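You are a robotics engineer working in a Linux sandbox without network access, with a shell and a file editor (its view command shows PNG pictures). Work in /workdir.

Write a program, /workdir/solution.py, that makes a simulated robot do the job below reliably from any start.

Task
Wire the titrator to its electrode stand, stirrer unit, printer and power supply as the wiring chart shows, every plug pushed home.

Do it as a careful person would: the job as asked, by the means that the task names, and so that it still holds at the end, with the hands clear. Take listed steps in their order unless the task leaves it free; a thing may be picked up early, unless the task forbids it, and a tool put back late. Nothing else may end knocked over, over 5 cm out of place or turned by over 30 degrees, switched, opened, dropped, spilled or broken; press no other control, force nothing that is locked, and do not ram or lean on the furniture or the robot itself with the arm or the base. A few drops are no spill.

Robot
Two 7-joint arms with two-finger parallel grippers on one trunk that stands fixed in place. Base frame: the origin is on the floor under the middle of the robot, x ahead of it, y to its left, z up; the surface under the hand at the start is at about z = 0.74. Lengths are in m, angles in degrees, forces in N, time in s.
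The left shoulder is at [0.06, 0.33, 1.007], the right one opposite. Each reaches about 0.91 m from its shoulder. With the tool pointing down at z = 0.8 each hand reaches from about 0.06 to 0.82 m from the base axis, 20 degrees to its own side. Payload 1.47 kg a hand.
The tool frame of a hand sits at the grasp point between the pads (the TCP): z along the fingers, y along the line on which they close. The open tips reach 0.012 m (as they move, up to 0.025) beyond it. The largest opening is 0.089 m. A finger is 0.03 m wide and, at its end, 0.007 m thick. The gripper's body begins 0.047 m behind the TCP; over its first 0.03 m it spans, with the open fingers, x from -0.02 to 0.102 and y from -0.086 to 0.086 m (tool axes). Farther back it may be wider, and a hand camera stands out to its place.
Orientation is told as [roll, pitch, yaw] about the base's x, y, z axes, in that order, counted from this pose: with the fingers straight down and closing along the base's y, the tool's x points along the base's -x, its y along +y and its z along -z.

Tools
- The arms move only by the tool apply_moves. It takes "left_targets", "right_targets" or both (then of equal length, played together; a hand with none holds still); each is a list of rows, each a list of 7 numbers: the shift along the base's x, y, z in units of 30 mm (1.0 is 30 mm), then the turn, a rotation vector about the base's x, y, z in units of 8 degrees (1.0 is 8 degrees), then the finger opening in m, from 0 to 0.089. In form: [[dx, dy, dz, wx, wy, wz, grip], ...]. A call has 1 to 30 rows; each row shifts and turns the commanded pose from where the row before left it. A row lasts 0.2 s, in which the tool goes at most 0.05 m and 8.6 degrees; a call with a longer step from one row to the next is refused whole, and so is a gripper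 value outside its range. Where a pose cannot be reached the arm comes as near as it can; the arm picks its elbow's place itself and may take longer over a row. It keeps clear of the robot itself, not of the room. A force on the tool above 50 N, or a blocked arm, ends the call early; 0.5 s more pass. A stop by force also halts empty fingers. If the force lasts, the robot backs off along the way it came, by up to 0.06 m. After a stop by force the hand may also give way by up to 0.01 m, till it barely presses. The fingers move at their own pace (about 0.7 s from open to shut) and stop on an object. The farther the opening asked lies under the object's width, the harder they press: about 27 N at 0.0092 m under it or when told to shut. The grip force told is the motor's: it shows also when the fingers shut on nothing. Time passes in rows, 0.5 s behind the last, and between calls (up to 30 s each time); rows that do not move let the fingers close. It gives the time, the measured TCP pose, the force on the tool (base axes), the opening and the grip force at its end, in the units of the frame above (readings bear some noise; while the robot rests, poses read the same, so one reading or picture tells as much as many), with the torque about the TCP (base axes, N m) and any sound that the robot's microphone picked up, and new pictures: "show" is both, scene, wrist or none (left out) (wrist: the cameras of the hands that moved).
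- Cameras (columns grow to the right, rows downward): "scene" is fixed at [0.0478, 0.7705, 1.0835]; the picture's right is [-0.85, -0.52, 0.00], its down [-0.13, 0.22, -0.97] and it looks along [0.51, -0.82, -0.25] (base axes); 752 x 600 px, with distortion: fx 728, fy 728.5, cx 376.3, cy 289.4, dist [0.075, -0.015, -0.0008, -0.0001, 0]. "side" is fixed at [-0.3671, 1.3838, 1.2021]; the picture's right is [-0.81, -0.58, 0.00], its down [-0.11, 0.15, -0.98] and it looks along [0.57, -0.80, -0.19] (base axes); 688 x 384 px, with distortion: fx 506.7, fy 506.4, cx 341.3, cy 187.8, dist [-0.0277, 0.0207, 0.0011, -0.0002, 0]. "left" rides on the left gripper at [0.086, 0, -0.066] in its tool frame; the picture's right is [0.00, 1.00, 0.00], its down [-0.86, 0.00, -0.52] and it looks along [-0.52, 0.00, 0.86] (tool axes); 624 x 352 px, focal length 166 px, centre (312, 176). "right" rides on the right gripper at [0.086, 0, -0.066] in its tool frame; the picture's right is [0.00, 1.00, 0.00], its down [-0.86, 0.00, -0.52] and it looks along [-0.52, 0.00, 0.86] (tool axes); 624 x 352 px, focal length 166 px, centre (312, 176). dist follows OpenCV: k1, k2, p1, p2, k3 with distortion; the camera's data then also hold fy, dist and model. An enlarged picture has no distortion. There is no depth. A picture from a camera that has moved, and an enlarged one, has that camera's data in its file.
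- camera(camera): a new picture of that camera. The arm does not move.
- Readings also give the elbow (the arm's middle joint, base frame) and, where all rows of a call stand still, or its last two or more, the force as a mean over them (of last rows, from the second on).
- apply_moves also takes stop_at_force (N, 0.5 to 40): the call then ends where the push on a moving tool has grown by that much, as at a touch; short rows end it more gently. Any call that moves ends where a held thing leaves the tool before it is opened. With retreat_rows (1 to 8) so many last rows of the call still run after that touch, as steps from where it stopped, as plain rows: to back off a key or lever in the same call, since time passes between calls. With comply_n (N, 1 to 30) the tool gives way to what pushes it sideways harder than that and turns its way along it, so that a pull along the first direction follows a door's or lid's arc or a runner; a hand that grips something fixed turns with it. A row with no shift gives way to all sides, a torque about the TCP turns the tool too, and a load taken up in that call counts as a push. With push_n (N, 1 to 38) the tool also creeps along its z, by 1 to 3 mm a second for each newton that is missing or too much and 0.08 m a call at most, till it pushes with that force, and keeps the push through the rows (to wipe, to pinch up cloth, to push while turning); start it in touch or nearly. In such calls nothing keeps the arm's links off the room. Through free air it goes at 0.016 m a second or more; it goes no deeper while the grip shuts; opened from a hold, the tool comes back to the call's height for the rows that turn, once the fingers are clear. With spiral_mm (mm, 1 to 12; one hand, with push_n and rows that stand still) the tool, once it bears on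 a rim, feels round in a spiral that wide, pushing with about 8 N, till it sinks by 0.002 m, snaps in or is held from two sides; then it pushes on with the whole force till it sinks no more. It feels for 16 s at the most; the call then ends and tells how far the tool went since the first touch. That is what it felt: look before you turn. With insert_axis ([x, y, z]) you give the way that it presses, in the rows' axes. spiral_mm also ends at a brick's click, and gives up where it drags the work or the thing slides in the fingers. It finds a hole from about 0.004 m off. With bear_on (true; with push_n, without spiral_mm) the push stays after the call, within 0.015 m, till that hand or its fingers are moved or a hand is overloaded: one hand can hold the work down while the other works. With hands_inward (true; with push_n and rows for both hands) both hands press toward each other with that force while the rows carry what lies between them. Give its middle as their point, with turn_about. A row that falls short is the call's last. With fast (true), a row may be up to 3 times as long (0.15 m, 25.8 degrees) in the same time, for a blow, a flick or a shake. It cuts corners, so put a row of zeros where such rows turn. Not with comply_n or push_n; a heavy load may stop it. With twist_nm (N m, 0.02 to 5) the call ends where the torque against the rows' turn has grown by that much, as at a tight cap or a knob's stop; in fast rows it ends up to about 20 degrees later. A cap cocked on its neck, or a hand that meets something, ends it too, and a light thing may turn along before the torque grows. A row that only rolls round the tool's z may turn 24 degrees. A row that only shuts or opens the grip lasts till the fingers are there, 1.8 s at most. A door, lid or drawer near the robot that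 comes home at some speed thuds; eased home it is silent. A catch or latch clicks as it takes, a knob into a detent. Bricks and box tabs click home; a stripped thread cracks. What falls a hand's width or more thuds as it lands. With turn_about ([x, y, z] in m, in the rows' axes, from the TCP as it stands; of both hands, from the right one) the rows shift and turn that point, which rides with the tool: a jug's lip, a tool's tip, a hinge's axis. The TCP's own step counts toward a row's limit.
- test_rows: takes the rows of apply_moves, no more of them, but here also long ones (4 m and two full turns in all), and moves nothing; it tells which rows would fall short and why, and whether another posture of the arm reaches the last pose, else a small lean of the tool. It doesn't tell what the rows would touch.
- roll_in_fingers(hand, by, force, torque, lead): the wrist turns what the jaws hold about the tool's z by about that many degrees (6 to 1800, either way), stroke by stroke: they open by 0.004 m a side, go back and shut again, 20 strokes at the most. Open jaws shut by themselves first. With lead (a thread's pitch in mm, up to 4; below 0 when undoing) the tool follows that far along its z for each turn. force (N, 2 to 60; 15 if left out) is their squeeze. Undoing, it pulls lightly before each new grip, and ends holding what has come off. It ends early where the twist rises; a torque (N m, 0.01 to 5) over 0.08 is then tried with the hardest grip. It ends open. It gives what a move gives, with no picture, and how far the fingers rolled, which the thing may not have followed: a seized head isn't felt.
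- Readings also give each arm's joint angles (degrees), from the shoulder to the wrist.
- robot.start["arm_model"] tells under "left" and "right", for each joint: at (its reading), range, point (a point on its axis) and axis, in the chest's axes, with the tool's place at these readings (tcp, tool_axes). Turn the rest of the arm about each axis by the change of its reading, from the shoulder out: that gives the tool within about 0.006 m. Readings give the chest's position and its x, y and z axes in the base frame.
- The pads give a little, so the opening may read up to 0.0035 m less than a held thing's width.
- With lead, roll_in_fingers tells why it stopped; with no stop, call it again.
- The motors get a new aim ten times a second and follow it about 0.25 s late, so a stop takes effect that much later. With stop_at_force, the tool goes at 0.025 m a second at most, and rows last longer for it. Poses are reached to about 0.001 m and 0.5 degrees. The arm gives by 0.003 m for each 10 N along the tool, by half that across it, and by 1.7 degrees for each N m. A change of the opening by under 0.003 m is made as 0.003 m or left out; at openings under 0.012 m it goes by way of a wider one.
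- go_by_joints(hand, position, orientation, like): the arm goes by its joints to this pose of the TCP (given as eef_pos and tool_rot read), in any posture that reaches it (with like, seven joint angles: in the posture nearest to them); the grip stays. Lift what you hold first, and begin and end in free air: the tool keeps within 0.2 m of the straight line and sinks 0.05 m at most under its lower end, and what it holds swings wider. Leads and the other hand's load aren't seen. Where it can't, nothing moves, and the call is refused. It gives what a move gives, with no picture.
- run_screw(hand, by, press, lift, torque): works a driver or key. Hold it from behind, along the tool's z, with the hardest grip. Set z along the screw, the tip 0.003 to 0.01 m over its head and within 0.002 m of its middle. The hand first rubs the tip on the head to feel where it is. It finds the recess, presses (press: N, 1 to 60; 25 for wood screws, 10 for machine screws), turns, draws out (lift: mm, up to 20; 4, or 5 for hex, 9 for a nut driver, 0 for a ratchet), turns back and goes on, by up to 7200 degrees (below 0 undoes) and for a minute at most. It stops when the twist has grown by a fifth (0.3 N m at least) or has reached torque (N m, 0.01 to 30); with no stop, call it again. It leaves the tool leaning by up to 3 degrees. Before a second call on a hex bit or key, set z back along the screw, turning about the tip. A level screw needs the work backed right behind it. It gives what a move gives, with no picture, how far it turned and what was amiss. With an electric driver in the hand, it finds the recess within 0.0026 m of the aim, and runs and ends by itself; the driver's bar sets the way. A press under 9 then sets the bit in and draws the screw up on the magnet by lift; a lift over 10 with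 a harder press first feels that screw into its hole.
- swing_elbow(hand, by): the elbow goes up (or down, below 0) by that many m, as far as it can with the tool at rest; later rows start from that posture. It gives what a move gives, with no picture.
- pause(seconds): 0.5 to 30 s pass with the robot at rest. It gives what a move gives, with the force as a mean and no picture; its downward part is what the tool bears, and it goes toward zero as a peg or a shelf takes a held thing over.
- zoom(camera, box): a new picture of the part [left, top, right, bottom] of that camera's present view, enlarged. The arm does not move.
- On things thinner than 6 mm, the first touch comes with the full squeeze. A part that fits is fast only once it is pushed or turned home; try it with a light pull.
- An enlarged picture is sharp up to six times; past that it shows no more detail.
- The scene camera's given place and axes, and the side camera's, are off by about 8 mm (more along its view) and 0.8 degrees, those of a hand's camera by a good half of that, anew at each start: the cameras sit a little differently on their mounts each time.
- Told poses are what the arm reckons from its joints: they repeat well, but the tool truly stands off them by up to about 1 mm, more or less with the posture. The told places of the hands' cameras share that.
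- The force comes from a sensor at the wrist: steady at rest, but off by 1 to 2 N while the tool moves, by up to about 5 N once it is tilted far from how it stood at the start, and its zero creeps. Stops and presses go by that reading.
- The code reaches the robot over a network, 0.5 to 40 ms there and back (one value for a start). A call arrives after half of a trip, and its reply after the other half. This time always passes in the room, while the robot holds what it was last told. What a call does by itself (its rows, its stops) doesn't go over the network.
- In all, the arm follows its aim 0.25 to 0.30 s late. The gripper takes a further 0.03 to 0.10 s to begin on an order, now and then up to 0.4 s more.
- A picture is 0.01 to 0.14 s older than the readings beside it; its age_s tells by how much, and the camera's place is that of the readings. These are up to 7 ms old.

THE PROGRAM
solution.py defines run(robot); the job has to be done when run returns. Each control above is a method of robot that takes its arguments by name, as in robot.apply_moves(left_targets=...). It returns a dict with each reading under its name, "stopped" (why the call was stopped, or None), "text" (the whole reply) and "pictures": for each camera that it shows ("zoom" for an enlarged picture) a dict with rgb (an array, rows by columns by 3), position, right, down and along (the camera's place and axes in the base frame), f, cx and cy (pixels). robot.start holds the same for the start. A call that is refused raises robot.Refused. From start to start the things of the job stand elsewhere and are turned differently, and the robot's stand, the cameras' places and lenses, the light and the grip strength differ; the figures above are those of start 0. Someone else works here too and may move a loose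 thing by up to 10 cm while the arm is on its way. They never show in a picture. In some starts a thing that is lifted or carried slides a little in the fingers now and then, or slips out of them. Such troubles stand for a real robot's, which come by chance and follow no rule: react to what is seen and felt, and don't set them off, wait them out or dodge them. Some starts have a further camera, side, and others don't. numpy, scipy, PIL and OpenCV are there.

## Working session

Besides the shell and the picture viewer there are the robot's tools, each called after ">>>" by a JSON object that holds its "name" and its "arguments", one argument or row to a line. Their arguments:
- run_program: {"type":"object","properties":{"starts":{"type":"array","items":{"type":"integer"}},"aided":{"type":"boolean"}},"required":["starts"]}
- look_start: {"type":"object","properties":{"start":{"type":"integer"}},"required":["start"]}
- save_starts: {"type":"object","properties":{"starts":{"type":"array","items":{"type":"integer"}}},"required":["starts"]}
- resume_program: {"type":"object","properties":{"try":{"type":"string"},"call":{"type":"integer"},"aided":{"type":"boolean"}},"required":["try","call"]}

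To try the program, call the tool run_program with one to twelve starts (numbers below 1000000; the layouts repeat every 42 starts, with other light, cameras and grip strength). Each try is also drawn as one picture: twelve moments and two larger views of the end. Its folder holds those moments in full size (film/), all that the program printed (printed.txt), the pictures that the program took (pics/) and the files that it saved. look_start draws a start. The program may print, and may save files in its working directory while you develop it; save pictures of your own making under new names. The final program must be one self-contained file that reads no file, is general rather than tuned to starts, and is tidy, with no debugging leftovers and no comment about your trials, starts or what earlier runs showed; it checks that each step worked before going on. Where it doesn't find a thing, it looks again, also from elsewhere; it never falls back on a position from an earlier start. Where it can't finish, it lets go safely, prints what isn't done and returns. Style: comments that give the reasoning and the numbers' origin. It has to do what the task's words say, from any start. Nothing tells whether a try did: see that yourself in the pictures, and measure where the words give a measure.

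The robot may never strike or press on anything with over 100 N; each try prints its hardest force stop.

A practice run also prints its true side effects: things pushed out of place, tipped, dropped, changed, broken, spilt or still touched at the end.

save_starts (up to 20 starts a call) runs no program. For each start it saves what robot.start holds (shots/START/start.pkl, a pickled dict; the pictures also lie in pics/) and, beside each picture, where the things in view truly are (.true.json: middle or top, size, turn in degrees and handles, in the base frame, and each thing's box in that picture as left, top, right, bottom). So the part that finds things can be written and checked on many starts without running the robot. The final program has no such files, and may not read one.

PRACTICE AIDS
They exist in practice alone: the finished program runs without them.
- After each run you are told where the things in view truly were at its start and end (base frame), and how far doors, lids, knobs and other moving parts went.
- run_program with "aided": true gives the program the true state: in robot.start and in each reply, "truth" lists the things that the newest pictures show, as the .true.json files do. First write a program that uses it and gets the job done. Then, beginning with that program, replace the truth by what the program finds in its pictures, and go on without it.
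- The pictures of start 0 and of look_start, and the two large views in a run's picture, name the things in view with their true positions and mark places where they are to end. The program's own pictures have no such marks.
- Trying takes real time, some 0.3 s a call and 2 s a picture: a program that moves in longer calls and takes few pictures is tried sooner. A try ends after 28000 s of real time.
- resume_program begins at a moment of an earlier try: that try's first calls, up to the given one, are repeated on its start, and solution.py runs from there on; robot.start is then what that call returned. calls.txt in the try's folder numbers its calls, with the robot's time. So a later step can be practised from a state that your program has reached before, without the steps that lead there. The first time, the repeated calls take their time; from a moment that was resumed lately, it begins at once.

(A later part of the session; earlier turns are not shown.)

```bash
cd /workdir && cat dev/p1_vision.py
```

```text
"""Wire the titrator to its electrode stand, stirrer unit, printer and power supply."""
from collections import namedtuple
from functools import lru_cache

import cv2
import numpy as np
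from scipy.ndimage import gaussian_filter1d
from scipy.spatial.transform import Rotation

MM = 0.001
UP = np.array([0.0, 0.0, 1.0])
BENCH = 0.74

# ---------------------------------------------------------------- the equipment
# Sizes are in mm, measured in enlarged pictures of the things themselves.

# The wiring chart: each lead's unit, and its port on the titrator.
CHART = {
    "red": ("electrode stand", "PH"),
    "yellow": ("stirrer unit", "STIRRER"),
    "blue": ("printer", "PRINTER"),
    "black": ("power supply", "POWER"),
}

# A port has the colour of the plugs that fit it, and its name printed above it
# (letters so wide and high). A unit's name is printed below its ports.
Port = namedtuple("Port", "name fits letters")
Unit = namedtuple("Unit", "width height letters ports")
UNITS = {
    "electrode stand": Unit(90, 70, (67, 5), [Port("SIGNAL", "red", (28, 5.4))]),
    "stirrer unit": Unit(110, 78, (85, 8.3), [Port("CONTROL", "yellow", (30, 4.4))]),
    "titrator": Unit(240, 100, (82, 10.5), [
        Port("PH", "red", (13.5, 6.7)), Port("TEMP", "red", (28.5, 6.7)),
        Port("STIRRER", "yellow", (31, 4.4)), Port("PC", "blue", (14, 6.7)),
        Port("PRINTER", "blue", (31.5, 4.6)), Port("POWER", "black", (31, 5.5))]),
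    "printer": Unit(110, 95, (71, 11), [Port("DATA", "blue", (26, 6.9))]),
    "power supply": Unit(90, 78, (68, 6.1), [Port("OUTPUT", "black", (29, 4.8))]),
}
UNIT_DEPTH = 140
PORT_HEIGHT = 46
PORT_PITCH = 36.7

# A plug's metal tip: its length, then its half width and half height or its
# radius; the same for its hole, which is some 0.5 mm wider all round.
Tip = namedtuple("Tip", "length section hole")
TIPS = {
    "red": Tip(12, (1.75,), (2.1,)),
    "yellow": Tip(11, (5.85, 4.0), (6.37, 4.42)),
    "blue": Tip(7, (6.0, 2.25), (6.5, 2.76)),
    "black": Tip(8, (2.75,), (3.16,)),
}
BODY = np.array([15.0, 8.0, 6.5])  # half length, width and height of any plug's body
BODY_ROUNDING = 2.6
SLEEVE = (10.0, 4.3, 2.9)  # behind the body: length, radius at the body and at the cord


# ---------------------------------------------------------------- geometry

class Pose:
    """A frame: its origin p and its axes, the columns of R."""

    def __init__(self, p=(0, 0, 0), R=np.eye(3)):
        self.p, self.R = np.array(p, float), np.array(R, float)

    def __call__(self, points):
        return np.asarray(points, float) @ self.R.T + self.p

    def __matmul__(self, other):
        return Pose(self(other.p), self.R @ other.R)

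    def inverse(self):
        return Pose(-self.R.T @ self.p, self.R.T)

    def moved(self, shift=(0, 0, 0), turn=(0, 0, 0)):
        """Shifted (m) and turned (rotation vector, degrees) in its own axes."""
        return self @ Pose(shift, rotation(turn))

    def raised(self, by):
        return Pose(self.p + by * UP, self.R)

    @property
    def heading(self):
        return np.degrees(np.arctan2(self.R[1, 0], self.R[0, 0]))


def rotation(vector):
    return cv2.Rodrigues(np.radians(np.array(vector, float)))[0]


def level(position, heading):
    return Pose(position, rotation([0, 0, heading]))


def length(vectors):
    return np.linalg.norm(vectors, axis=-1)


# The tool's axes when it points straight down. A "hand" pose is the tool's pose
# with these taken out: x ahead, y to the left, z up, as for plugs and faces.
TOOL_DOWN = Pose(R=np.diag([-1.0, 1.0, -1.0]))
# The camera on the hand (axes: right, down, along), from the robot's description.
CAMERA = TOOL_DOWN @ Pose([0.0864, 0, -0.066], [[0, -0.856, -0.517], [1, 0, 0], [0, -0.517, 0.856]])
PICTURE = np.array([624, 352])
FOCAL = 166.2


# ---------------------------------------------------------------- pictures

class View:
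    """A hand camera's picture. `mount` is the camera's true pose on the hand."""

    def __init__(self, picture, mount, opening):
        axes = np.array([picture[k] for k in ("right", "down", "along")], float).T
        told = Pose(picture["position"], Rotation.from_matrix(axes).as_matrix())
        self.hand = told @ CAMERA.inverse()
        self.camera = self.hand @ mount
        self.opening = opening
        self.f = picture["f"]
        self.centre = np.array([picture["cx"], picture["cy"]]) - 0.5  # pixel middles
        self.rgb = np.asarray(picture["rgb"], np.float32)
        self.grey = cv2.cvtColor(self.rgb, cv2.COLOR_RGB2GRAY)

    def project(self, points):
        q = (points - self.camera.p) @ self.camera.R
        return self.centre + self.f * q[..., :2] / np.maximum(q[..., 2:], MM)

    def on_plane(self, pixels, height):
        """Where the pixels' rays meet the level plane at that height."""
        q = (np.asarray(pixels, float) - self.centre) / self.f
        rays = np.concatenate([q, np.ones_like(q[..., :1])], -1) @ self.camera.R.T
        return self.camera.p + rays * (height - self.camera.p[2]) / np.minimum(rays[..., 2:], -1e-3)

    def pixels_per_mm(self, point):
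        return self.f * MM / max((point - self.camera.p) @ self.camera.R[:, 2], 0.02)

    def covered_by(self, *clouds):
        """The mask of the convex things that have these corner points."""
        mask = np.zeros(self.grey.shape, np.uint8)
        for cloud in clouds:
            if np.all((cloud - self.camera.p) @ self.camera.R[:, 2] > 0.005):
                cv2.fillConvexPoly(mask, cv2.convexHull(self.project(cloud).round().astype(np.int32)), 1)
        return mask

    def own_hand(self):
        """The mask of the fingers, their links and the gripper's body."""
        w = self.opening / MM / 2
        tip = -13.5 if w > 30 else -26
        boxes = [box_corners((-40, 20), (-90, 90), (47, 60))]
        for side in (-1, 1):
            boxes.append(box_corners((-16, 17), side * np.array([w - 2, w + 8]), (tip, tip + 45)))
            boxes.append(box_corners((-10, 17), side * np.array([w, w + 14.5]), (tip + 7, tip + 45)))
            boxes.append(np.vstack([box_corners((-19, 19), side * np.array([w + 1, w + 22]), (tip + 36, tip + 50)),
                                    box_corners((-19, 19), side * np.array([10, 70]), (55, 60))]))
        return self.covered_by(*map(self.hand, boxes))


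def finger_pads(opening):
    half = opening / MM / 2
    return [box_corners((-13, 12), side * np.array([half - 1, half + 7]), (-24, 10)) for side in (-1, 1)]


def box_corners(xs, ys, zs):
    return np.array([[x, y, z] for x in xs for y in ys for z in zs]) * MM


def sample(image, pixels, outside=None):
    pixels = np.asarray(pixels, np.float32)
    border = cv2.BORDER_REPLICATE if outside is None else cv2.BORDER_CONSTANT
    return cv2.remap(image, pixels[..., 0], pixels[..., 1], cv2.INTER_LINEAR,
                     borderMode=border, borderValue=outside or 0)


def normals_of(tangents):
    """Unit normals, outward for an outline that runs counter-clockwise in pixel numbers."""
    return np.stack([tangents[:, 1], -tangents[:, 0]], 1) / np.maximum(length(tangents), 1e-9)[:, None]


def find_edges(image, pixels, normals, reach, kind):
    """Looks `reach` pixels along each normal for the strongest edge of a kind.

    The kinds are "rise" (brighter along the normal), "step" (either way) and
    "line" (thin and dark). Gives the edges' offsets and their contrasts.
    """
    steps = np.arange(-np.ceil(reach) - 4, np.ceil(reach) + 4.1, 0.5)
    across = pixels[:, None] + steps[:, None] * normals[:, None]
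    tangents = normals[:, None, ::-1] * [1, -1]
    profile = np.mean([sample(image, across + k * tangents) for k in range(-2, 3)], 0)
    # The factors turn a Gaussian derivative (sigma of 1 pixel) into about the contrast.
    if kind == "line":
        # A step curves the profile as well, but leaves its two sides unequal.
        uneven = np.abs(np.roll(profile, 5, 1) - np.roll(profile, -5, 1))
        response = 12 * gaussian_filter1d(profile, 2, order=2) - 0.6 * uneven
    else:
        response = 6 * gaussian_filter1d(profile, 2, order=1)
        response = np.abs(response) if kind == "step" else response
    best = response[:, 8:-8].argmax(1) + 8
    before, peak, after = (response[np.arange(len(best)), best + k] for k in (-1, 0, 1))
    offsets = steps[best] + 0.25 * (before - after) / np.minimum(before - 2 * peak + after, -1e-6)
    inside = np.all((pixels > 4) & (pixels < np.array(image.shape[::-1]) - 5), 1)
    return offsets, np.where(inside & (peak >= before) & (peak >= after), peak, 0)


# Model points with their places and normals in the picture, how far off the
# picture's edge lies along the normal, and whether there is one.
Edges = namedtuple("Edges", "points pixels normals offsets found")


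def match_edges(image, points, pixels, normals, reach, kind, least):
    if len(points) == 0:
        return Edges(points, pixels, normals, np.zeros(0), np.zeros(0, bool))
    offsets, contrast = find_edges(image, pixels, normals, reach, kind)
    return Edges(points, pixels, normals, np.where(contrast > least, offsets, 0), contrast > least)


def joined(parts):
    return Edges(*(np.concatenate(column) for column in zip(*parts)))


def fit_edges(project, match, spread, reaches, start=None):
    """Fits a model's parameters to a picture's edges, looking ever less far for them.

    project(x, points) gives pixels, match(x, reach) gives Edges; `spread` is how
    far each parameter is expected to be off zero. Gives the parameters and the
    share of the model's points that have an edge within a pixel of them.
    """
    spread = np.array(spread, float)
    x = np.zeros(len(spread)) if start is None else np.array(start, float)
    for reach in reaches:
        edges = match(x, reach)
        if edges.found.sum() < 6:
            return x, 0.0
        points, pixels, normals, offsets = (column[edges.found] for column in edges[:4])
        target = pixels + normals * offsets[:, None]

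        def misfit(y):
            return ((project(y, points) - target) * normals).sum(1)

        here = misfit(x)
        slopes = np.stack([(misfit(x + 0.01 * step) - here) / 0.01 for step in np.diag(spread)], 1)
        for scale in np.geomspace(max(reach / 2, 0.6), 0.6, 6):
            # Neighbouring points share their errors, so each counts as good to 1 pixel.
            error = misfit(x)
            weighted = slopes.T / (1 + (error / scale) ** 2)
            x = x - spread * np.linalg.solve(weighted @ slopes + np.eye(len(x)), weighted @ error + x / spread)
    return x, np.sum(np.abs(misfit(x)) < 1) / len(edges.found)


def along_lines(lines):
    """Points (m) on lines given as (from, to, number of points) in mm, and their directions."""
    points = np.vstack([np.linspace(a, b, n) for a, b, n in lines]) * MM
    directions = np.vstack([np.tile(np.subtract(b, a) / length(np.subtract(b, a)), (n, 1)) for a, b, n in lines])
    return points, directions


def projected(view, pose, points, directions):
    pixels = view.project(pose(points))
    return pixels, normals_of(view.project(pose(points + 0.1 * MM * directions)) - pixels)


# ---------------------------------------------------------------- the camera's mount

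def finger_outline(opening):
    """The straight pieces of the fingers' outline as the camera sees it, in the hand's frame.

    They hold for the widest opening and for one of 30 mm. The figures were
    fitted to pictures whose cameras were calibrated on the units' faces.
    """
    wide = opening > 0.06
    w, z = (opening / MM / 2 - 1.1, -11.7) if wide else (opening / MM / 2, -23.9)
    lines = [((-13.8, w + 6.2, z + 13), (-13.8, w + 6.2, z + 6), 6),  # back of the finger
             ((-13.2, w + 5.3, z + 1.8), (-13.2, w + 2.8, z + 1.8), 4),  # its end
             ((-9, w - 0.44, z + 1.3), (9, w - 0.44, z + 1.3), 10),  # lower edge of the pad
             ((15.6, w - 0.44, z + 7), (15.6, w - 0.44, z + 25), 12)]  # its far edge
    if not wide:
        lines += [((-8, w + 10.8, z + 8.9), (-8, w + 8, z + 8.9), 4),  # the rib outside
                  ((-6.2, w + 12.87, z + 22), (-6.2, w + 12.87, z + 13), 6)]
    points, directions = along_lines(lines)
    return np.vstack([points, points * [1, -1, 1]]), np.vstack([-directions, directions * [1, -1, 1]])


def calibrate(views):
    """The camera's true pose on the hand, from pictures of the fingers, and how well it fits."""
    outlines = [finger_outline(view.opening) for view in views]
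    # The camera may sit 10 mm and more off its told place: try all shifts first.
    shifts = np.stack(np.meshgrid(*[np.arange(-24, 25, 1.5) * MM] * 3), -1).reshape(-1, 3)
    score = 0
    for view, (points, directions) in zip(views, outlines):
        normals = projected(view, view.hand, points, directions)[1] * 1.2 * view.pixels_per_mm(view.hand.p)
        pixels = view.project(view.hand(points) - (shifts @ view.camera.R.T)[:, None])
        image = cv2.GaussianBlur(np.log(view.grey + 10), (0, 0), 1.5)
        score = score + np.concatenate([  # in two halves: cv2.remap takes 32767 rows at most
            np.clip(sample(image, half + normals) - sample(image, half - normals), -0.6, 0.6).mean(1)
            for half in np.array_split(pixels, 2)])

    def seen_from(x, view):
        return view.camera @ CAMERA.moved(x[:3], x[3:]).inverse()

    def project(x, tagged):
        return np.vstack([view.project(seen_from(x, view)(tagged[tagged[:, 3] == i, :3]))
                          for i, view in enumerate(views)])

    def match(x, reach):
        return joined([
            match_edges(view.grey, np.c_[points, np.full(len(points), i)],
                        *projected(view, seen_from(x, view), points, directions), reach, "rise", 12)
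            for i, (view, (points, directions)) in enumerate(zip(views, outlines))])

    x, quality = fit_edges(project, match, [6 * MM] * 3 + [0.5] * 3, (8, 5, 3, 2),
                           start=[*shifts[score.argmax()], 0, 0, 0])
    return CAMERA.moved(x[:3], x[3:]), quality


# ---------------------------------------------------------------- the units' faces
# A face's pose lies in the middle of its row of ports, with x into the unit.

def port_offsets(name):
    """How far left of the face's middle each port lies (mm)."""
    count = len(UNITS[name].ports)
    return ((count - 1) / 2 - np.arange(count)) * PORT_PITCH


def port_pose(name, face, index):
    return face.moved([0, port_offsets(name)[index] * MM, 0])


def label_frame(name):
    """The thin frame printed round the ports: half width, lower and upper side (mm)."""
    return (0.45 * UNITS[name].width - 2.8, *((-12.83, 19.9) if name == "titrator" else (-13.87, 17.98)))


FACE_CELL = 1.25  # mm in a pixel of a face's drawing
FACE_ROWS = np.arange(24, -35, -FACE_CELL)  # its rows' heights above the ports


def face_drawing(name):
    """The ink on a face: its lettering and holes, as seen from the front."""
    unit, fine = UNITS[name], 8
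    scale = fine / FACE_CELL
    ink = np.zeros((len(FACE_ROWS) * fine, int((unit.width - 14) / FACE_CELL) * fine), np.float32)
< truncated lines 340-354 >
... 0, -23.3, unit.letters)
    for port, left in zip(unit.ports, port_offsets(name)):
        write(port.name, left, label_frame(name)[2] - 5.2, port.letters)
        hole = TIPS[port.fits].hole
        place = patch(left, 0, 2 * hole[0], 2 * hole[-1])
        rows, columns = np.ogrid[-1:1:place.shape[0] * 1j, -1:1:place.shape[1] * 1j]
        place[:] = 1 if len(hole) == 2 else rows ** 2 + columns ** 2 <= 1
    ink = cv2.resize(ink, None, fx=1 / fine, fy=1 / fine, interpolation=cv2.INTER_AREA)
    return cv2.GaussianBlur(ink, (0, 0), 1.0)


DRAWINGS = {name: face_drawing(name) for name in UNITS}


Sighting = namedtuple("Sighting", "score name pose view")


def search_faces(view, names, around, depth, width, turn):
    """Slides the faces' drawings over upright planes near the pose `around`.

    The planes lie up to `depth` before and behind it and are turned by up to
    `turn` degrees; a face may lie `width` to either side. Gives every fair match.
    """
    blur = max(0.6 * FACE_CELL * view.pixels_per_mm(around.p), 0.3)
    size = 2 * int(8 * view.pixels_per_mm(around.p)) + 3  # wider than any hole is high
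    paper = cv2.morphologyEx(cv2.GaussianBlur(view.grey, (0, 0), 1), cv2.MORPH_CLOSE, np.ones((size, size)))
    ink = (1 - view.grey / np.maximum(paper, 20)) * (1 - (view.own_hand() | coloured(view)))
    ink = cv2.GaussianBlur(ink.astype(np.float32), (0, 0), blur)
    half = width / MM + max(UNITS[name].width for name in names) / 2
    lefts = np.arange(half, -half, -FACE_CELL)
    intrinsic = np.array([[view.f, 0, view.centre[0]], [0, view.f, view.centre[1]], [0, 0, 1]])
    cells = np.array([[0, 0, 0], [-FACE_CELL, 0, half], [0, -FACE_CELL, FACE_ROWS[0]]]) * MM
    sightings = []
    for heading in np.arange(-turn, turn + 0.1, 3):
        span = depth + width * np.sin(np.radians(abs(heading)))
        for ahead in np.arange(-span, span + MM, 3 * MM):
            plane = around.moved(turn=[0, 0, heading]).moved([ahead, 0, 0])
            seen = view.camera.inverse() @ plane
            if (plane.p - view.camera.p) @ plane.R[:, 0] < 0.06:
                continue
            homography = intrinsic @ (seen.R @ cells + np.outer(seen.p, [0, 0, 1]))
            strip = cv2.warpPerspective(ink, homography, (len(lefts), len(FACE_ROWS)),
                                        flags=cv2.INTER_LINEAR | cv2.WARP_INVERSE_MAP)
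            # A faint stripe keeps plain surfaces from correlating by their grain.
            strip[:, ::2] += 0.05
            for name in names:
                scores = cv2.matchTemplate(strip, DRAWINGS[name], cv2.TM_CCOEFF_NORMED)
                for k in np.flatnonzero((scores > 0.5) & (scores == cv2.dilate(scores, np.ones((1, 21))))):
                    left = half - (k + (DRAWINGS[name].shape[1] - 1) / 2) * FACE_CELL
                    sightings.append(Sighting(scores[0, k], name, plane.moved([0, left * MM, 0]), view))
    return sightings


def name_faces(sightings):
    """The small units look alike: the best match gets its name and its place, then the next best."""
    named = {}
    for new in sorted(sightings, key=lambda sighting: -sighting.score):
        room = [abs(new.pose.p[1] - old.pose.p[1]) / MM - 0.35 * (UNITS[new.name].width + UNITS[name].width)
                for name, old in named.items()]
        if new.name not in named and min(room, default=1) > 0:
            named[new.name] = new
    return named


def rectangle(middle, half, low, high, spacing):
    """The four sides of a rectangle on a face, short of the corners, as lines."""
    corners = np.array([[0, middle - half, low], [0, middle + half, low],
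                        [0, middle + half, high], [0, middle - half, high]])
    return [(a + 0.12 * (b - a), b + 0.12 * (a - b), int(length(b - a) / spacing) + 2)
            for a, b in zip(corners, np.roll(corners, -1, 0))]


def hole_outlines(name):
    lines = []
    for port, left in zip(UNITS[name].ports, port_offsets(name)):
        hole = TIPS[port.fits].hole
        if len(hole) == 2:
            lines += rectangle(left, hole[0], -hole[1], hole[1], 3)
            continue
        for angle in np.arange(12) * np.pi / 6:
            rim = np.array([0, left + hole[0] * np.cos(angle), hole[0] * np.sin(angle)])
            lines.append((rim, rim + [0, -np.sin(angle), np.cos(angle)], 1))
    return along_lines(lines)


def fit_face(view, name, guess, off_mm, hidden=(), known=False):
    """Refines a face's pose on its printed frame and its holes; gives it and the fit's quality.

    The guess may be `off_mm` wrong; `hidden` lists the corner points of things in the
    way. A `known` face was fitted just before, in a picture that showed more of it.
    """
    frame = along_lines(rectangle(0, *label_frame(name), 2.5))
    holes = hole_outlines(name)
    blocked = view.own_hand() | view.covered_by(*hidden) | coloured(view)
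    blocked = cv2.dilate(blocked, np.ones((5, 5))).astype(np.float32)
    blocked[[0, -1]] = blocked[:, [0, -1]] = 1
    image = np.log(view.grey + 10)
    upright = level([*guess.p[:2], BENCH + PORT_HEIGHT * MM], guess.heading)

    def project(x, points):
        return view.project(upright.moved(x[:3], x[3:])(points))

    def match(x, reach):
        parts = []
        for (points, directions), kind, least in ((frame, "line", 0.025), (holes, "rise", 0.25)):
            pixels, normals = projected(view, upright.moved(x[:3], x[3:]), points, directions)
            free = sample(blocked, pixels[None])[0] < 0.1
            parts.append(match_edges(image, points[free], pixels[free], normals[free], reach, kind, least))
        return joined(parts)

    # The unit stands level on the bench: only the arm's own errors tilt or lift it.
    spread = [1 * MM, 3 * MM, 0.7 * MM, 0.2, 0.2, 0.5] if known else [0.01, 0.01, 1.5 * MM, 0.25, 0.25, 5]
    reaches = np.geomspace(max(off_mm * view.pixels_per_mm(guess.p), 2), 2, 4)
    x, quality = fit_edges(project, match, spread, reaches, start=[0, 0, guess.p[2] - upright.p[2], 0, 0, 0])
    return upright.moved(x[:3], x[3:]), quality


# ---------------------------------------------------------------- the plugs
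# A plug's pose lies in the middle of its body, with x toward the tip.

def ring(x, radius):
    angles = np.arange(24) * np.pi / 12
    return np.c_[np.full(24, x), radius * np.cos(angles), radius * np.sin(angles)] * MM


def plug_parts(colour):
    """Points whose convex hulls are a plug's body, sleeve and tip."""
    ball = np.vstack([ring(np.sin(a), np.cos(a)) for a in np.radians(np.arange(-90, 91, 30))])
    inner = BODY - BODY_ROUNDING
    body = BODY_ROUNDING * ball + np.where(ball < 0, -inner, inner) * MM
    body = np.vstack([body * signs for signs in ([1, 1, 1], [-1, -1, -1])])
    sleeve = np.vstack([ring(-BODY[0], SLEEVE[1]), ring(-BODY[0] - SLEEVE[0], SLEEVE[2])])
    tip = TIPS[colour]
    end = BODY[0] + tip.length
    if len(tip.section) == 2:
        metal = box_corners((BODY[0], end), tip.section[0] * np.array([-1, 1]), tip.section[1] * np.array([-1, 1]))
    else:
        radius = tip.section[0]
        metal = np.vstack([ring(BODY[0], radius), ring(end, radius)])
    return body, sleeve, metal


PARTS = {colour: plug_parts(colour) for colour in CHART}


def paint(view, colour):
    """An image that is dark on a lead of that colour and about even on all that is grey."""
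    r, g, b = np.moveaxis(view.rgb, 2, 0)
    if colour == "black":
        return view.rgb.max(2)
    return {"red": (g + b) / 2 - r, "yellow": b - (r + g) / 2, "blue": (r + g) / 2 - b}[colour]


def colour_masks(view):
    """For each lead's colour, how surely each pixel has it (0 to 1)."""
    rgb = cv2.GaussianBlur(view.rgb, (0, 0), 0.6)
    free = view.own_hand() == 0
    # Bench and housings are grey and fill most of any picture: they give the colour cast.
    grey = np.median(rgb[free][::7], 0) + 1
    r, g, b = np.moveaxis(rgb * grey.mean() / grey, 2, 0)
    bright = np.maximum(np.maximum(r, g), b)
    size = 2 * int(22 * view.f * MM / max(view.camera.p[2] - BENCH, 0.1)) + 1  # wider than a plug
    around = cv2.morphologyEx(cv2.GaussianBlur(view.grey, (0, 0), 2), cv2.MORPH_CLOSE, np.ones((size, size)))

    def ramp(value, low, high):
        return np.clip((value - low) / (high - low), 0, 1)

    masks = {"red": ramp((r - np.maximum(g, b)) / (bright + 10), 0.25, 0.4),
             "yellow": ramp((np.minimum(r, g) - b) / (bright + 10), 0.2, 0.35),
             "blue": ramp((b - np.maximum(r, g)) / (bright + 10), 0.12, 0.27)}
    masks["black"] = ramp(bright / (around + 1), 0.72, 0.52) * (1 - ramp(sum(masks.values()), 0, 0.5))
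    return {colour: (mask * free).astype(np.float32) for colour, mask in masks.items()}


def coloured(view):
    """The mask of the red, yellow and blue leads."""
    masks = colour_masks(view)
    mask = (masks["red"] + masks["yellow"] + masks["blue"] > 0.9).astype(np.uint8)
    return cv2.dilate(cv2.morphologyEx(mask, cv2.MORPH_OPEN, np.ones((3, 3))), np.ones((5, 5)))


def outline_of(view, pose, cloud, spacing):
    """Evenly spaced points on a convex part's outline: in the plug's frame, as pixels, their normals."""
    pixels = view.project(pose(cloud))
    order = cv2.convexHull(pixels.astype(np.float32), returnPoints=False)[:, 0]
    order = np.append(order, order[0])
    way = np.concatenate([[0], np.cumsum(length(np.diff(pixels[order], axis=0)))])
    at = np.linspace(0, way[-1], int(np.clip(way[-1] / spacing, 12, 200)), endpoint=False)

    def between(values, at):
        return np.stack([np.interp(at % way[-1], way, column) for column in values[order].T], 1)

    points = between(cloud, at)
    return points, view.project(pose(points)), normals_of(between(pixels, at + 1) - between(pixels, at - 1))


def fit_plug(view, colour, place, spread, off_mm, start=None):
    """Fits the pose place(x) of a plug to its outline; gives x and the fit's quality."""
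    image = paint(view, colour)
    body, sleeve, metal = PARTS[colour]
    # The pads mirror a plug, and are as dark as the black one: no outline shows against them.
    fingers = view.covered_by(*map(view.hand, finger_pads(view.opening)))
    if colour == "black":
        fingers |= view.own_hand()
    # The rounded edges mirror the bench, so the colour ends this many mm inside the outline.
    sheen = 0.3 if colour == "black" else 0.12
    scale = view.pixels_per_mm(place(np.zeros(len(spread))).p)

    def project(x, points):
        return view.project(place(x)(points))

    def match(x, reach):
        pose = place(x)
        from_behind = pose.inverse()(view.camera.p)[0] < BODY[0] * MM
        cord = np.vstack([ring(-BODY[0] - SLEEVE[0] + 0.5, SLEEVE[2] - 0.7), ring(-BODY[0] - SLEEVE[0] - 8, 4)])
        parts = []
        for cloud, others in ((body, [sleeve] if from_behind else [sleeve, metal]), (sleeve, [body, cord])):
            points, pixels, normals = outline_of(view, pose, cloud, 3)
            blocked = cv2.dilate(view.covered_by(*map(pose, others)), np.ones((5, 5))) | fingers
            free = sample(blocked.astype(np.float32), pixels[None])[0] < 0.5
            edges = match_edges(image, points[free], pixels[free], normals[free], reach, "rise", 8)
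            parts.append(edges._replace(offsets=edges.offsets + sheen * scale))
        return joined(parts)

    return fit_edges(project, match, spread, np.geomspace(max(off_mm * scale, 2), 2, 5), start)


def fit_held(view, colour, hold, slack):
    """Refines a plug's pose in the hand; it may have slid by `slack` (m ahead, m up, degrees of pitch).

    Its apparent width is left free, as shade between the fingers narrows it.
    """
    def place(x):
        return view.hand @ hold.moved(x[:3], x[3:6]) @ Pose(R=np.diag([1, 1 + x[6], 1]))

    spread = [slack[0], 0.7 * MM, slack[1], 0.3, slack[2], 0.5, 0.05]
    x, quality = fit_plug(view, colour, place, spread, 4)
    return hold.moved(x[:3], x[3:6]), quality


def bench_map(view, image, corner, shape):
    """The image as seen from above, at the height of a lying plug's axis, a pixel a mm."""
    xs, ys = np.meshgrid(np.arange(shape[0]), np.arange(shape[1]), indexing="ij")
    points = np.stack([corner[0] + xs * MM, corner[1] + ys * MM, np.full(shape, BENCH + BODY[2] * MM)], -1)
    return sample(image, view.project(points), outside=0)


def match_plug(view, colour, masks, near):
    """Tries all headings of a plug that lies within 10 mm of `near`; gives the best."""
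    half, slack = 50, 10
    size = 2 * (half + slack) + 1
    own = bench_map(view, masks[colour], near[:2] - (half + slack) * MM, (size, size))
    other = bench_map(view, sum(m for c, m in masks.items() if c != colour and c != "black"),
                      near[:2] - (half + slack) * MM, (size, size))
    best = (-1, None)
    for heading in range(0, 360, 10):
        pose = level(near, heading)
        shapes = np.zeros((3, 2 * half + 1, 2 * half + 1), np.uint8)
        cord = np.vstack([ring(-BODY[0] - SLEEVE[0], 3), ring(-BODY[0] - SLEEVE[0] - 8, 6)])
        for shape, cloud in zip(shapes, (*PARTS[colour][:2], cord)):
            flat = (view.on_plane(view.project(pose(cloud)), near[2]) - near)[:, 1::-1] / MM + half
            cv2.fillConvexPoly(shape, cv2.convexHull((flat * 8).round().astype(np.int32)), 1, shift=3)
        body, sleeve = shapes[0], shapes[1] & ~shapes[0]
        rim = cv2.dilate(body | sleeve, cv2.getStructuringElement(cv2.MORPH_ELLIPSE, (9, 9))) & ~shapes.max(0)
        kernel = 0.75 * body / body.sum() + 0.25 * sleeve / max(sleeve.sum(), 1) - rim / rim.sum()
        # Where another lead lies, the picture says nothing for or against.
        scores = cv2.matchTemplate(own + 0.5 * np.clip(other, 0, 1 - own), kernel.astype(np.float32), cv2.TM_CCORR)
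        k = np.unravel_index(scores.argmax(), scores.shape)
        if scores[k] > best[0]:
            best = (float(scores[k]), level(near + np.array([k[0] - slack, k[1] - slack, 0]) * MM, heading))
    return best


def find_plugs(view, colour, masks, corner, shape, allowed):
    """The plugs of a colour that lie in a patch of the bench, as (score, pose), best first."""
    flat = bench_map(view, masks[colour], corner, shape)
    # A cord is 4 mm thick and a plug at least 13: only plugs have points 4.5 mm inside.
    depth = cv2.distanceTransform((flat > 0.5).astype(np.uint8), cv2.DIST_L2, 5)
    depth = cv2.GaussianBlur(np.where(depth > 25, 0, depth), (0, 0), 2)
    peaks = np.argwhere((depth == cv2.dilate(depth, np.ones((13, 13)))) & (depth > 3.5))
    peaks = sorted(peaks, key=lambda k: abs(depth[tuple(k)] - 8))
    places = [np.array([*(corner + k * MM), BENCH + BODY[2] * MM]) for k in peaks]
    tried = [match_plug(view, colour, masks, p) for p in [p for p in places if allowed(p)][:12]]
    found = []
    for score, pose in sorted(tried, key=lambda t: -t[0]):
        if all(length(pose.p - other.p) > 0.015 for _, other in found):
            found.append((score, pose))
    return found
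```

```bash
cd /workdir && cat dev/p2_hand.py dev/p3_job.py dev/devlog.py build.sh
```

```text
# ---------------------------------------------------------------- the hands

WIDE = 0.089
AJAR = 0.03  # passes a plug with 7 mm to spare on each side
FINGERTIP = 0.025  # how far the nearly shut fingers reach beyond the TCP


class Trouble(Exception):
    """A step did not work."""


class Hand:
    """One arm with its gripper and camera."""

    def __init__(self, robot, side):
        self.robot, self.side = robot, side
        self.outward = 1 if side == "left" else -1
        self.reply = robot.start
        self.opening = self.width
        self.mount = CAMERA
        self.parked = False

    @property
    def pose(self):
        turn = Rotation.from_euler("xyz", self.reply[self.side + "_tool_rot"], degrees=True)
        return Pose(self.reply[self.side + "_eef_pos"], turn.as_matrix())

    @property
    def width(self):
        return self.reply[self.side + "_grip_width"]

    @property
    def force(self):
        return np.array(self.reply[self.side + "_force"])

    def rows(self, targets, step):
        """Rows along straight lines through the targets, `step` m or 8 degrees at most each."""
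        rows, here = [], self.pose
        for target in targets:
            shift = target.p - here.p
            turn = Rotation.from_matrix(target.R @ here.R.T).as_rotvec(degrees=True)
            count = int(max(length(shift) / step, length(turn) / 8)) + 1
            rows += [[*map(float, shift / count / 0.03), *map(float, turn / count / 8), self.opening]] * count
            here = target
        return rows

    def play(self, rows, **options):
        """Plays the rows; tells whether they ran to their end."""
        self.parked = False
        for first in range(0, len(rows), 30):
            self.reply = self.robot.apply_moves(**{self.side + "_targets": rows[first:first + 30]}, **options)
            if self.reply["stopped"]:
                return False
        return True

    def still(self, count):
        return [[0.0] * 6 + [self.opening]] * count

    def move(self, *targets, step=0.04, **options):
        return self.play(self.rows(targets, step), **options)

    def nudge(self, shift, turn=(0, 0, 0), **options):
        """A slow step (m; rotation vector, degrees) from where the hand was last told to be."""
        count = int(length(shift) / MM - 0.01) + 1
        row = [*map(float, np.divide(shift, count * 0.03)), *map(float, np.divide(turn, count * 8)), self.opening]
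        # The still rows at the end make the force reading a mean at rest.
        return self.play([row] * count + self.still(2), **options)

    def heard(self, sound):
        return any(line.startswith("heard") and sound in line for line in self.reply["text"].split("\n"))

    def set_opening(self, opening):
        self.opening = opening
        self.play(self.still(1))

    def look(self, point=None, zoom=1.0):
        """A picture, enlarged about the point."""
        if point is None:
            return View(self.robot.camera(camera=self.side)["pictures"][self.side], self.mount, self.width)
        seen = (self.pose @ self.mount).inverse()(point)
        half = np.round(PICTURE / zoom / 2)
        middle = np.round(np.clip(PICTURE / 2 + FOCAL * seen[:2] / seen[2], half, PICTURE - half))
        box = [int(value) for value in (*(middle - half), *(middle + half))]
        return View(self.robot.zoom(camera=self.side, box=box)["pictures"]["zoom"], self.mount, self.width)

    def park(self):
        """Up first, then to its own side, out of the other hand's way and view."""
        if not self.parked:
            here = self.pose
            self.move(Pose([*here.p[:2], max(here.p[2], 0.95)], here.R), level([0.33, 0.5 * self.outward, 1.08], 0))
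            self.parked = True

    def calibrate(self):
        """Finds the camera's true pose from the fingers, open and ajar, before the bench."""
        best = 0
        for x, y in ((0.4, 0.2), (0.45, 0.1), (0.38, 0.35)):
            self.mount, views = CAMERA, []
            self.move(level([x, y * self.outward, 0.88], 0))
            for opening, zoom in ((WIDE, 2.5), (AJAR, 3)):
                self.set_opening(opening)
                views.append(self.look(self.pose([0, 0, -0.005]), zoom))
            mount, quality = calibrate(views)
            if quality > best:
                best, found = quality, mount
            if quality > 0.75:
                break
        self.mount = found
        dbg(self.side, "calibrated", round(best, 2), fmt(CAMERA.inverse() @ found))


# ---------------------------------------------------------------- the order of the work

Socket = namedtuple("Socket", "colour unit index")
SOCKETS = [Socket(colour, name, index) for colour, (unit, port) in CHART.items()
           for name, index in ((unit, 0), ("titrator", [p.name for p in UNITS["titrator"].ports].index(port)))]
CORD = 0.45  # a cord's length


def partner(socket):
    return next(other for other in SOCKETS if other.colour == socket.colour and other != socket)


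def cord_between(first, second):
    """About how a cord runs, seen from above: the curve of its length that leaves both plugs straight."""
    t = np.linspace(0, 1, 40)[:, None]
    weights = np.hstack([(1 - t) ** 3, 3 * t * (1 - t) ** 2, 3 * t ** 2 * (1 - t), t ** 3])
    for handle in np.arange(0.04, 0.4, 0.02):
        curve = weights @ np.array([first([-0.025, 0, 0]), first([-handle, 0, 0]),
                                    second([-handle, 0, 0]), second([-0.025, 0, 0])])[:, :2]
        if length(np.diff(curve, axis=0)).sum() > CORD:
            break
    return curve


def best_order(lying, seats):
    """The order for the lying plugs that keeps moved cords farthest from the plugs still to be taken.

    Both arguments give a plug's pose for each socket: on the bench, and plugged in.
    """
    @lru_cache(maxsize=None)
    def cord(socket, partner_lies):
        other = partner(socket)
        return cord_between(seats[socket], lying[other] if partner_lies else seats[other])

    def risk(socket, left):
        plug, total = lying[socket], 0.0
        for other in set(SOCKETS) - left:
            # Only a cord's first half is foreseeable from this end; it hangs highest there, too.
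            curve = cord(other, partner(other) in left)[:20]
            nearness = np.exp(-(length(curve - plug.p[:2]) / 0.03) ** 2) * np.linspace(1, 0.5, 20)
            total += nearness.max()
        if partner(socket) in left:
            # Carried far from its partner, a plug drags that one round.
            total += 3 * max(length(seats[socket].p - lying[partner(socket)].p) - 0.18, 0)
        return total

    @lru_cache(maxsize=None)
    def cheapest(left):
        options = [(risk(socket, left) + cheapest(left - {socket})[0], [socket] + cheapest(left - {socket})[1])
                   for socket in sorted(left)]
        return min(options, default=(0.0, []))

    dbg("plan", cheapest(frozenset(lying))[0])
    return cheapest(frozenset(lying))[1]


# ---------------------------------------------------------------- the job

# The hand on a plug, in the plug's frame. The fingers' front edges stay 7 mm
# behind the plug's shoulder, and their ends 2 mm over the bench.
GRIP = Pose([-0.008, 0, 0.0205])
STIFFNESS = 2500  # N/m: what it takes to bend the arm, as measured in pushing
PUSH_LIMIT = 38  # N: plugs take up to 30, and rub in their ports


class Job:
    def __init__(self, robot):
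        self.left, self.right = self.hands = Hand(robot, "left"), Hand(robot, "right")
        self.faces = {}  # where each unit's face was last seen
        self.lying = {}  # for each empty socket, where its plug was last seen
        self.done = set()

    def port(self, socket):
        """A port's pose, level: where a plug's shoulder ends up."""
        pose = port_pose(socket.unit, self.faces[socket.unit], socket.index)
        return level(pose.p, pose.heading)

    def seat(self, socket):
        return self.port(socket).moved([-BODY[0] * MM, 0, 0])

    def hand_for(self, colour):
        """Each hand wires the units on its side of the titrator."""
        return self.left if self.faces[CHART[colour][0]].p[1] > self.faces["titrator"].p[1] else self.right

    def take_turn(self, hand):
        (self.right if hand is self.left else self.left).park()

    # ------------------------------------------------------------ looking round

    def survey(self):
        """Calibrates the hands' cameras and finds the units."""
        sightings = []
        for attempt, (x, y, z) in enumerate(((0.38, 0.17, 0.92), (0.33, 0.3, 0.94), (0.43, 0.1, 0.95))):
            for hand in self.hands:
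                self.take_turn(hand)
                if attempt == 0:
                    hand.calibrate()
                hand.opening = WIDE
                hand.move(level([x, y * hand.outward, z], 0).moved(turn=[0, -35, 0]))
                for aside in (0, 0.3):
                    spot = level([x + 0.19, (y + aside) * hand.outward, BENCH + PORT_HEIGHT * MM], 0)
                    sightings += search_faces(hand.look(spot.p, 2), list(UNITS), spot, 0.16, 0.25, 21)
            named = name_faces(sightings)
            self.faces = {name: sighting.pose for name, sighting in named.items()}
            dbg("survey", *[x for n, s in named.items() for x in (n[:3], s.score, s.pose)])
            if len(named) == len(UNITS):
                return
        raise Trouble("not found: " + ", ".join(set(UNITS) - set(self.faces)))

    def on_open_bench(self, point):
        """Whether a point lies in front of the unit that is nearest to it sideways."""
        local = {name: face.inverse()(point) for name, face in self.faces.items()}
        nearest = min(local, key=lambda name: abs(local[name][1]) - UNITS[name].width * MM / 2)
        return local[nearest][0] < -0.006

    def plugs_in(self, view, colour, masks, middle, reach):
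        """The plugs of a colour that lie within `reach` of a point, best match first."""
        plugged = [view.on_plane(view.project(self.seat(socket).p), BENCH + BODY[2] * MM) for socket in self.done]

        def allowed(point):
            return self.on_open_bench(point) and all(length(point - p) > 0.015 for p in plugged)

        size = int(2 * reach / MM)
        found = find_plugs(view, colour, masks, middle[:2] - reach, (size, size), allowed)
        dbg("  plugs", colour, *[x for f in found for x in f])
        return [pose for score, pose in found if score > 0.5]

    def look_for_plugs(self, hand, shift=(0, 0)):
        """Looks down on the bench from high up, for the loose plugs of this hand's leads."""
        self.take_turn(hand)
        colours = [colour for colour in CHART if self.hand_for(colour) is hand]
        wanted = [s for s in SOCKETS if s.colour in colours and s not in self.done]
        ys = [self.lying[s].p[1] if s in self.lying else self.port(s).p[1] for s in wanted]
        x = np.mean([self.port(s).p[0] for s in wanted])
        hand.opening = AJAR
        hand.move(level([x - 0.12 + shift[0], (min(ys) + max(ys)) / 2 + shift[1], 1.0], 0))
        # The upper part of the picture, short of the fingers, shows the bench from the front edge to the units.
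        view = hand.look(hand.pose([-0.12, 0, -0.26]), 1.7)
        masks = colour_masks(view)
        for colour in colours:
            empty = sorted((s for s in wanted if s.colour == colour), key=lambda s: self.port(s).p[1])
            plugs = self.plugs_in(view, colour, masks, view.hand.p, 0.4)[:len(empty)] if empty else []
            if len(plugs) < len(empty):
                empty.sort(key=lambda s: min((length(self.lying.get(s, self.port(s)).p - p.p) for p in plugs), default=0))
            # The left plug goes to the left socket: crossed over, the stiff cord stands up in a loop.
            leftward = rotation([0, 0, 90]) @ sum((plug.R[:, 0] for plug in plugs), np.array([0.5, 0, 0]))
            for socket in empty:
                self.lying.pop(socket, None)
            self.lying.update(zip(empty, sorted(plugs, key=lambda plug: plug.p @ leftward)))

    def find_face(self, hand, socket):
        """From just above and before a port, with a plug in the hand: where its unit stands now."""
        name, port = socket.unit, self.port(socket)
        # Off to the side where the cord trails, that and the fingers hide the least.
        other = partner(socket)
        trail = (self.lying.get(other) or self.port(other)).p[1] - port.p[1]
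        for aside in np.sign(trail) * np.array([0.055, -0.055]):
            self.carry(hand, port.moved([-0.08, aside, 0.09], [0, -30, 0]))
            face = self.faces[name]
            for zoom, names, reach in ((3 if name != "titrator" else 2.2, [name], 0.03), (1.6, list(UNITS), 0.13)):
                view = hand.look(face.p, zoom)
                sighting = name_faces(search_faces(view, names, face, reach, reach, 12 if reach < 0.1 else 30)).get(name)
                if sighting:
                    pose, quality = fit_face(view, name, sighting.pose, 2.5)
                    dbg("  face", name, sighting.score, face.inverse() @ sighting.pose, "fit", face.inverse() @ pose, quality)
                    if quality > 0.55:
                        self.faces[name] = pose
                        return
        raise Trouble(f"the {name} is not to be seen")

    # ------------------------------------------------------------ taking a plug

    def grasp(self, hand, socket):
        """Takes a socket's plug off the bench; gives its pose in the hand."""
        colour, plug = socket.colour, self.lying[socket]
        hand.opening = AJAR
        hand.move((plug @ GRIP).raised(0.12))
        for _ in range(3):
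            hand.move((plug @ GRIP).raised(0.035), step=0.02)
            view = hand.look(plug.p, 3.3)
            masks = colour_masks(view)
            near = [p for p in self.plugs_in(view, colour, masks, plug.p, 0.04) if length(p.p - plug.p) < 0.025]
            if not near:
                raise Trouble(f"the {colour} plug is no longer where it was")
            guess = near[0]
            x, quality = fit_plug(view, colour, lambda x: guess.moved(x[:3], [0, 0, x[3]]),
                                  [5 * MM, 5 * MM, 0.3 * MM, 5], 3)
            seen = level(guess([x[0], x[1], 0]), guess.heading + x[3])
            off, plug = plug.inverse() @ seen, seen
            dbg("  hover", off, quality)
            if length(off.p) < 0.008 and abs(off.heading) < 15:
                break
        self.lying[socket] = plug
        hand.move((plug @ GRIP).raised(0.016), plug @ GRIP, step=0.005, stop_at_force=6)
        short = hand.pose.p[2] - (plug @ GRIP).p[2]
        dbg("  down", (plug @ GRIP).inverse() @ hand.pose, bool(hand.reply["stopped"]))
        if short > 0.004:
            raise Trouble(f"the fingers met something beside the {colour} plug")
        hand.set_opening(0)
        if not 0.015 < hand.width < 0.0175:
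            raise Trouble(f"the {colour} plug is not squarely in the fingers ({hand.width / MM:.1f} mm)")
        hold = Pose((hand.pose.inverse() @ plug).p * [1, 0, 1])
        view = hand.look(hand.pose(hold([0.005, 0, 0])), 4)
        hold, quality = fit_held(view, colour, hold, (4 * MM, 0.5 * MM, 2))
        dbg("  held", hand.width * 1e3, hand.reply[hand.side + "_gripper_force"], hold, quality)
        return hold

    def carry(self, hand, *targets):
        """Moves with a plug in the hand, and stops if its cord catches or it meets something."""
        free = hand.move(*targets, step=0.012, stop_at_force=8)
        if hand.width < 0.011:
            raise Trouble("the plug slipped out of the fingers")
        if not free:
            raise Trouble("the plug or its cord caught on something: " + hand.reply["stopped"][:80])

    # ------------------------------------------------------------ plugging in

    def aim(self, socket, hold, depth):
        """The hand's pose with the plug's tip that deep in its port (before it, if below 0)."""
        reach = (BODY[0] + TIPS[socket.colour].length) * MM
        return self.port(socket).moved([depth - reach, 0, 0]) @ hold.inverse()

    def tip(self, hand, socket, hold):
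        """The tip's end, in the port's frame."""
        reach = (BODY[0] + TIPS[socket.colour].length) * MM
        return self.port(socket).inverse() @ hand.pose @ hold.moved([reach, 0, 0])

    def line_up(self, hand, socket, hold):
        """Sees plug and port in one picture, so that the camera's errors cancel; gives the new hold."""
        colour, name = socket.colour, socket.unit
        view = hand.look(self.port(socket)([-0.014, 0, 0]), 3.5)
        hold, held = fit_held(view, colour, hold, (2 * MM, 2 * MM, 3))
        hidden = [(view.hand @ hold)(part) for part in PARTS[colour]]
        face, seen = fit_face(view, name, self.faces[name], 3.5, hidden, known=True)
        dbg("  lineup hold", hold, held, "face", self.faces[name].inverse() @ face, seen)
        if held < 0.6 or seen < 0.5:
            raise Trouble(f"the {colour} plug and its port are not as expected")
        self.faces[name] = face
        return hold

    def give_way(self, hand, frame, zero, ahead):
        """One step along the frame's x. The bent arm strays sideways, so it also yields across that."""
        load = (hand.force - zero) @ frame.R
        across = np.clip(0.6 * load[1:] / STIFFNESS, -1.5 * MM, 1.5 * MM)
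        turn = Rotation.from_matrix(frame.R @ hand.pose.R.T).as_rotvec(degrees=True)
        hand.nudge(frame.R @ [ahead, *across], np.clip(0.7 * turn, -1, 1))
        return -(hand.force - zero) @ frame.R[:, 0]

    def plug_in(self, hand, socket, hold):
        self.carry(hand, self.aim(socket, hold, -0.025).raised(0.02), self.aim(socket, hold, -0.014))
        hold = self.line_up(hand, socket, hold)
        for _ in range(3):
            hand.move(self.aim(socket, hold, -0.004), step=0.004)
            dbg("  aimed", self.tip(hand, socket, hold))
            if length(self.tip(hand, socket, hold).p[1:]) < 0.5 * MM:
                break
        frame, zero = Pose(R=self.port(socket).R), hand.force
        upright = self.aim(socket, hold, 0)
        hand.nudge(frame([0.004 + TIPS[socket.colour].length * MM, 0, 0]), stop_at_force=2.5)
        dbg("  touch", self.tip(hand, socket, hold), (hand.force - zero) @ frame.R)
        snapped = hand.heard("snap")

        def step(ahead):
            load = (hand.force - zero) @ frame.R
            across = np.clip(0.6 * load[1:] / STIFFNESS, -1.5 * MM, 1.5 * MM)
            turn = Rotation.from_matrix(upright.R @ hand.pose.R.T).as_rotvec(degrees=True)
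            hand.nudge(frame([ahead, *across]), np.clip(0.7 * turn, -1, 1))
            dbg("    push", self.tip(hand, socket, hold), (hand.force - zero) @ frame.R, "SNAP" * hand.heard("snap"))
            return -(hand.force - zero) @ frame.R[:, 0]

        push, before = 0, -9
        for _ in range(45):
            if snapped or push > PUSH_LIMIT:
                break
            before, push = push, step(0.004 if push - before < 1.5 and push < 25 else 0.002)
            snapped = hand.heard("snap")
        hand.look(hand.pose(hold([0.02, 0, 0])), 3.5)
        slid = self.tip(hand, socket, hold).p[0] - (TIPS[socket.colour].length + 1) * MM
        for _ in range(6):
            if abs(push) < 2:
                break
            push = step(-push / STIFFNESS * 0.8)
        if snapped:
            for _ in range(4):
                push = step(-0.002)
            for _ in range(6):
                if abs(push) < 1.5:
                    break
                push = step(-push / STIFFNESS * 0.8)
        hand.look(hand.pose(hold([0.02, 0, 0])), 3.5)
        self.faces[socket.unit] = self.faces[socket.unit].moved([max(slid, 0), 0, 0])
        if not snapped:
            raise Trouble(f"the {socket.colour} plug did not go home")

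    def let_go(self, hand):
        hand.set_opening(0.024)
        hand.move(hand.pose.raised(0.1), step=0.02)

    def connect(self, hand, socket):
        dbg("CONNECT", hand.side, socket, self.lying[socket])
        try:
            hold = self.grasp(hand, socket)
            self.carry(hand, hand.pose.raised(0.08))
            self.find_face(hand, socket)
            self.plug_in(hand, socket, hold)
            self.done.add(socket)
            dbg("DONE", socket)
        except Trouble as trouble:
            dbg("TROUBLE", trouble)
        self.lying.pop(socket, None)
        self.let_go(hand)

    def work(self):
        self.survey()
        for hand in self.hands[::-1]:
            self.look_for_plugs(hand)
        hand, fresh = self.left, True
        for _ in range(11):
            if not self.lying:
                break
            socket = best_order(self.lying, {s: self.seat(s) for s in SOCKETS})[0]
            if self.hand_for(socket.colour) is not hand or not fresh:
                hand = self.hand_for(socket.colour)
                self.look_for_plugs(hand)
            if socket in self.lying:
                self.connect(hand, socket)
            fresh = any(s not in self.done and self.hand_for(s.colour) is hand for s in SOCKETS)
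            if fresh:
                self.look_for_plugs(hand)


def run(robot):
    job = Job(robot)
    try:
        job.work()
    except Trouble as trouble:
        print("Stopped:", trouble)
    for hand in job.hands:
        hand.park()
    for socket in SOCKETS:
        if socket not in job.done:
            print(f"Not done: the {socket.colour} lead is not plugged into the {socket.unit}.")


# ---- development only: records every call
import pickle as _pk, time as _tm, traceback as _tb
np.set_printoptions(precision=2, suppress=True, linewidth=220)
class _Log:
    def __init__(s, robot):
        s._r = robot; s.start = robot.start; s.Refused = robot.Refused; s.log = [('start', {}, robot.start)]
    def __getattr__(s, name):
        def call(**kw):
            try: r = getattr(s._r, name)(**kw)
            except s._r.Refused as e:
                s.log.append((name, kw, ('refused', str(e)))); raise
            s.log.append((name, kw, r)); return r
        return call
_run = run
LOG = None
def N(): return '[%d]' % (len(LOG.log) - 1)
def fmt(p): return '%s%s' % (np.round(p.p * 1e3, 1), np.round(Rotation.from_matrix(p.R).as_rotvec(degrees=True), 1))
DBG = []
def dbg(*a):
    DBG.append(' '.join([N()] + [fmt(x) if isinstance(x, Pose) else '%.2f' % x if isinstance(x, (float, np.floating)) else str(x) for x in a]))
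def run(robot):
    global LOG
    LOG = _Log(robot); t0 = _tm.time()
    try: _run(LOG)
    except Exception: print(_tb.format_exc())
    finally:
        print('calls', len(LOG.log), 'real %.0f' % (_tm.time() - t0))
        import re
        open('dbg.txt', 'w').write(re.sub(' +', ' ', '\n'.join(DBG)).replace('[ ', '[').replace(' ]', ']') + '\n')
        _pk.dump(LOG.log, open('calls.pkl', 'wb'))
#!/bin/bash
# build.sh dev | final
cd /workdir
if [ "$1" = final ]; then cat dev/p1_vision.py dev/p2_hand.py dev/p3_job.py | grep -v '^ *dbg(' > solution.py
else cat dev/p1_vision.py dev/p2_hand.py dev/p3_job.py dev/devlog.py > solution.py; fi
python3 -c "import solution" && wc -l solution.py
```

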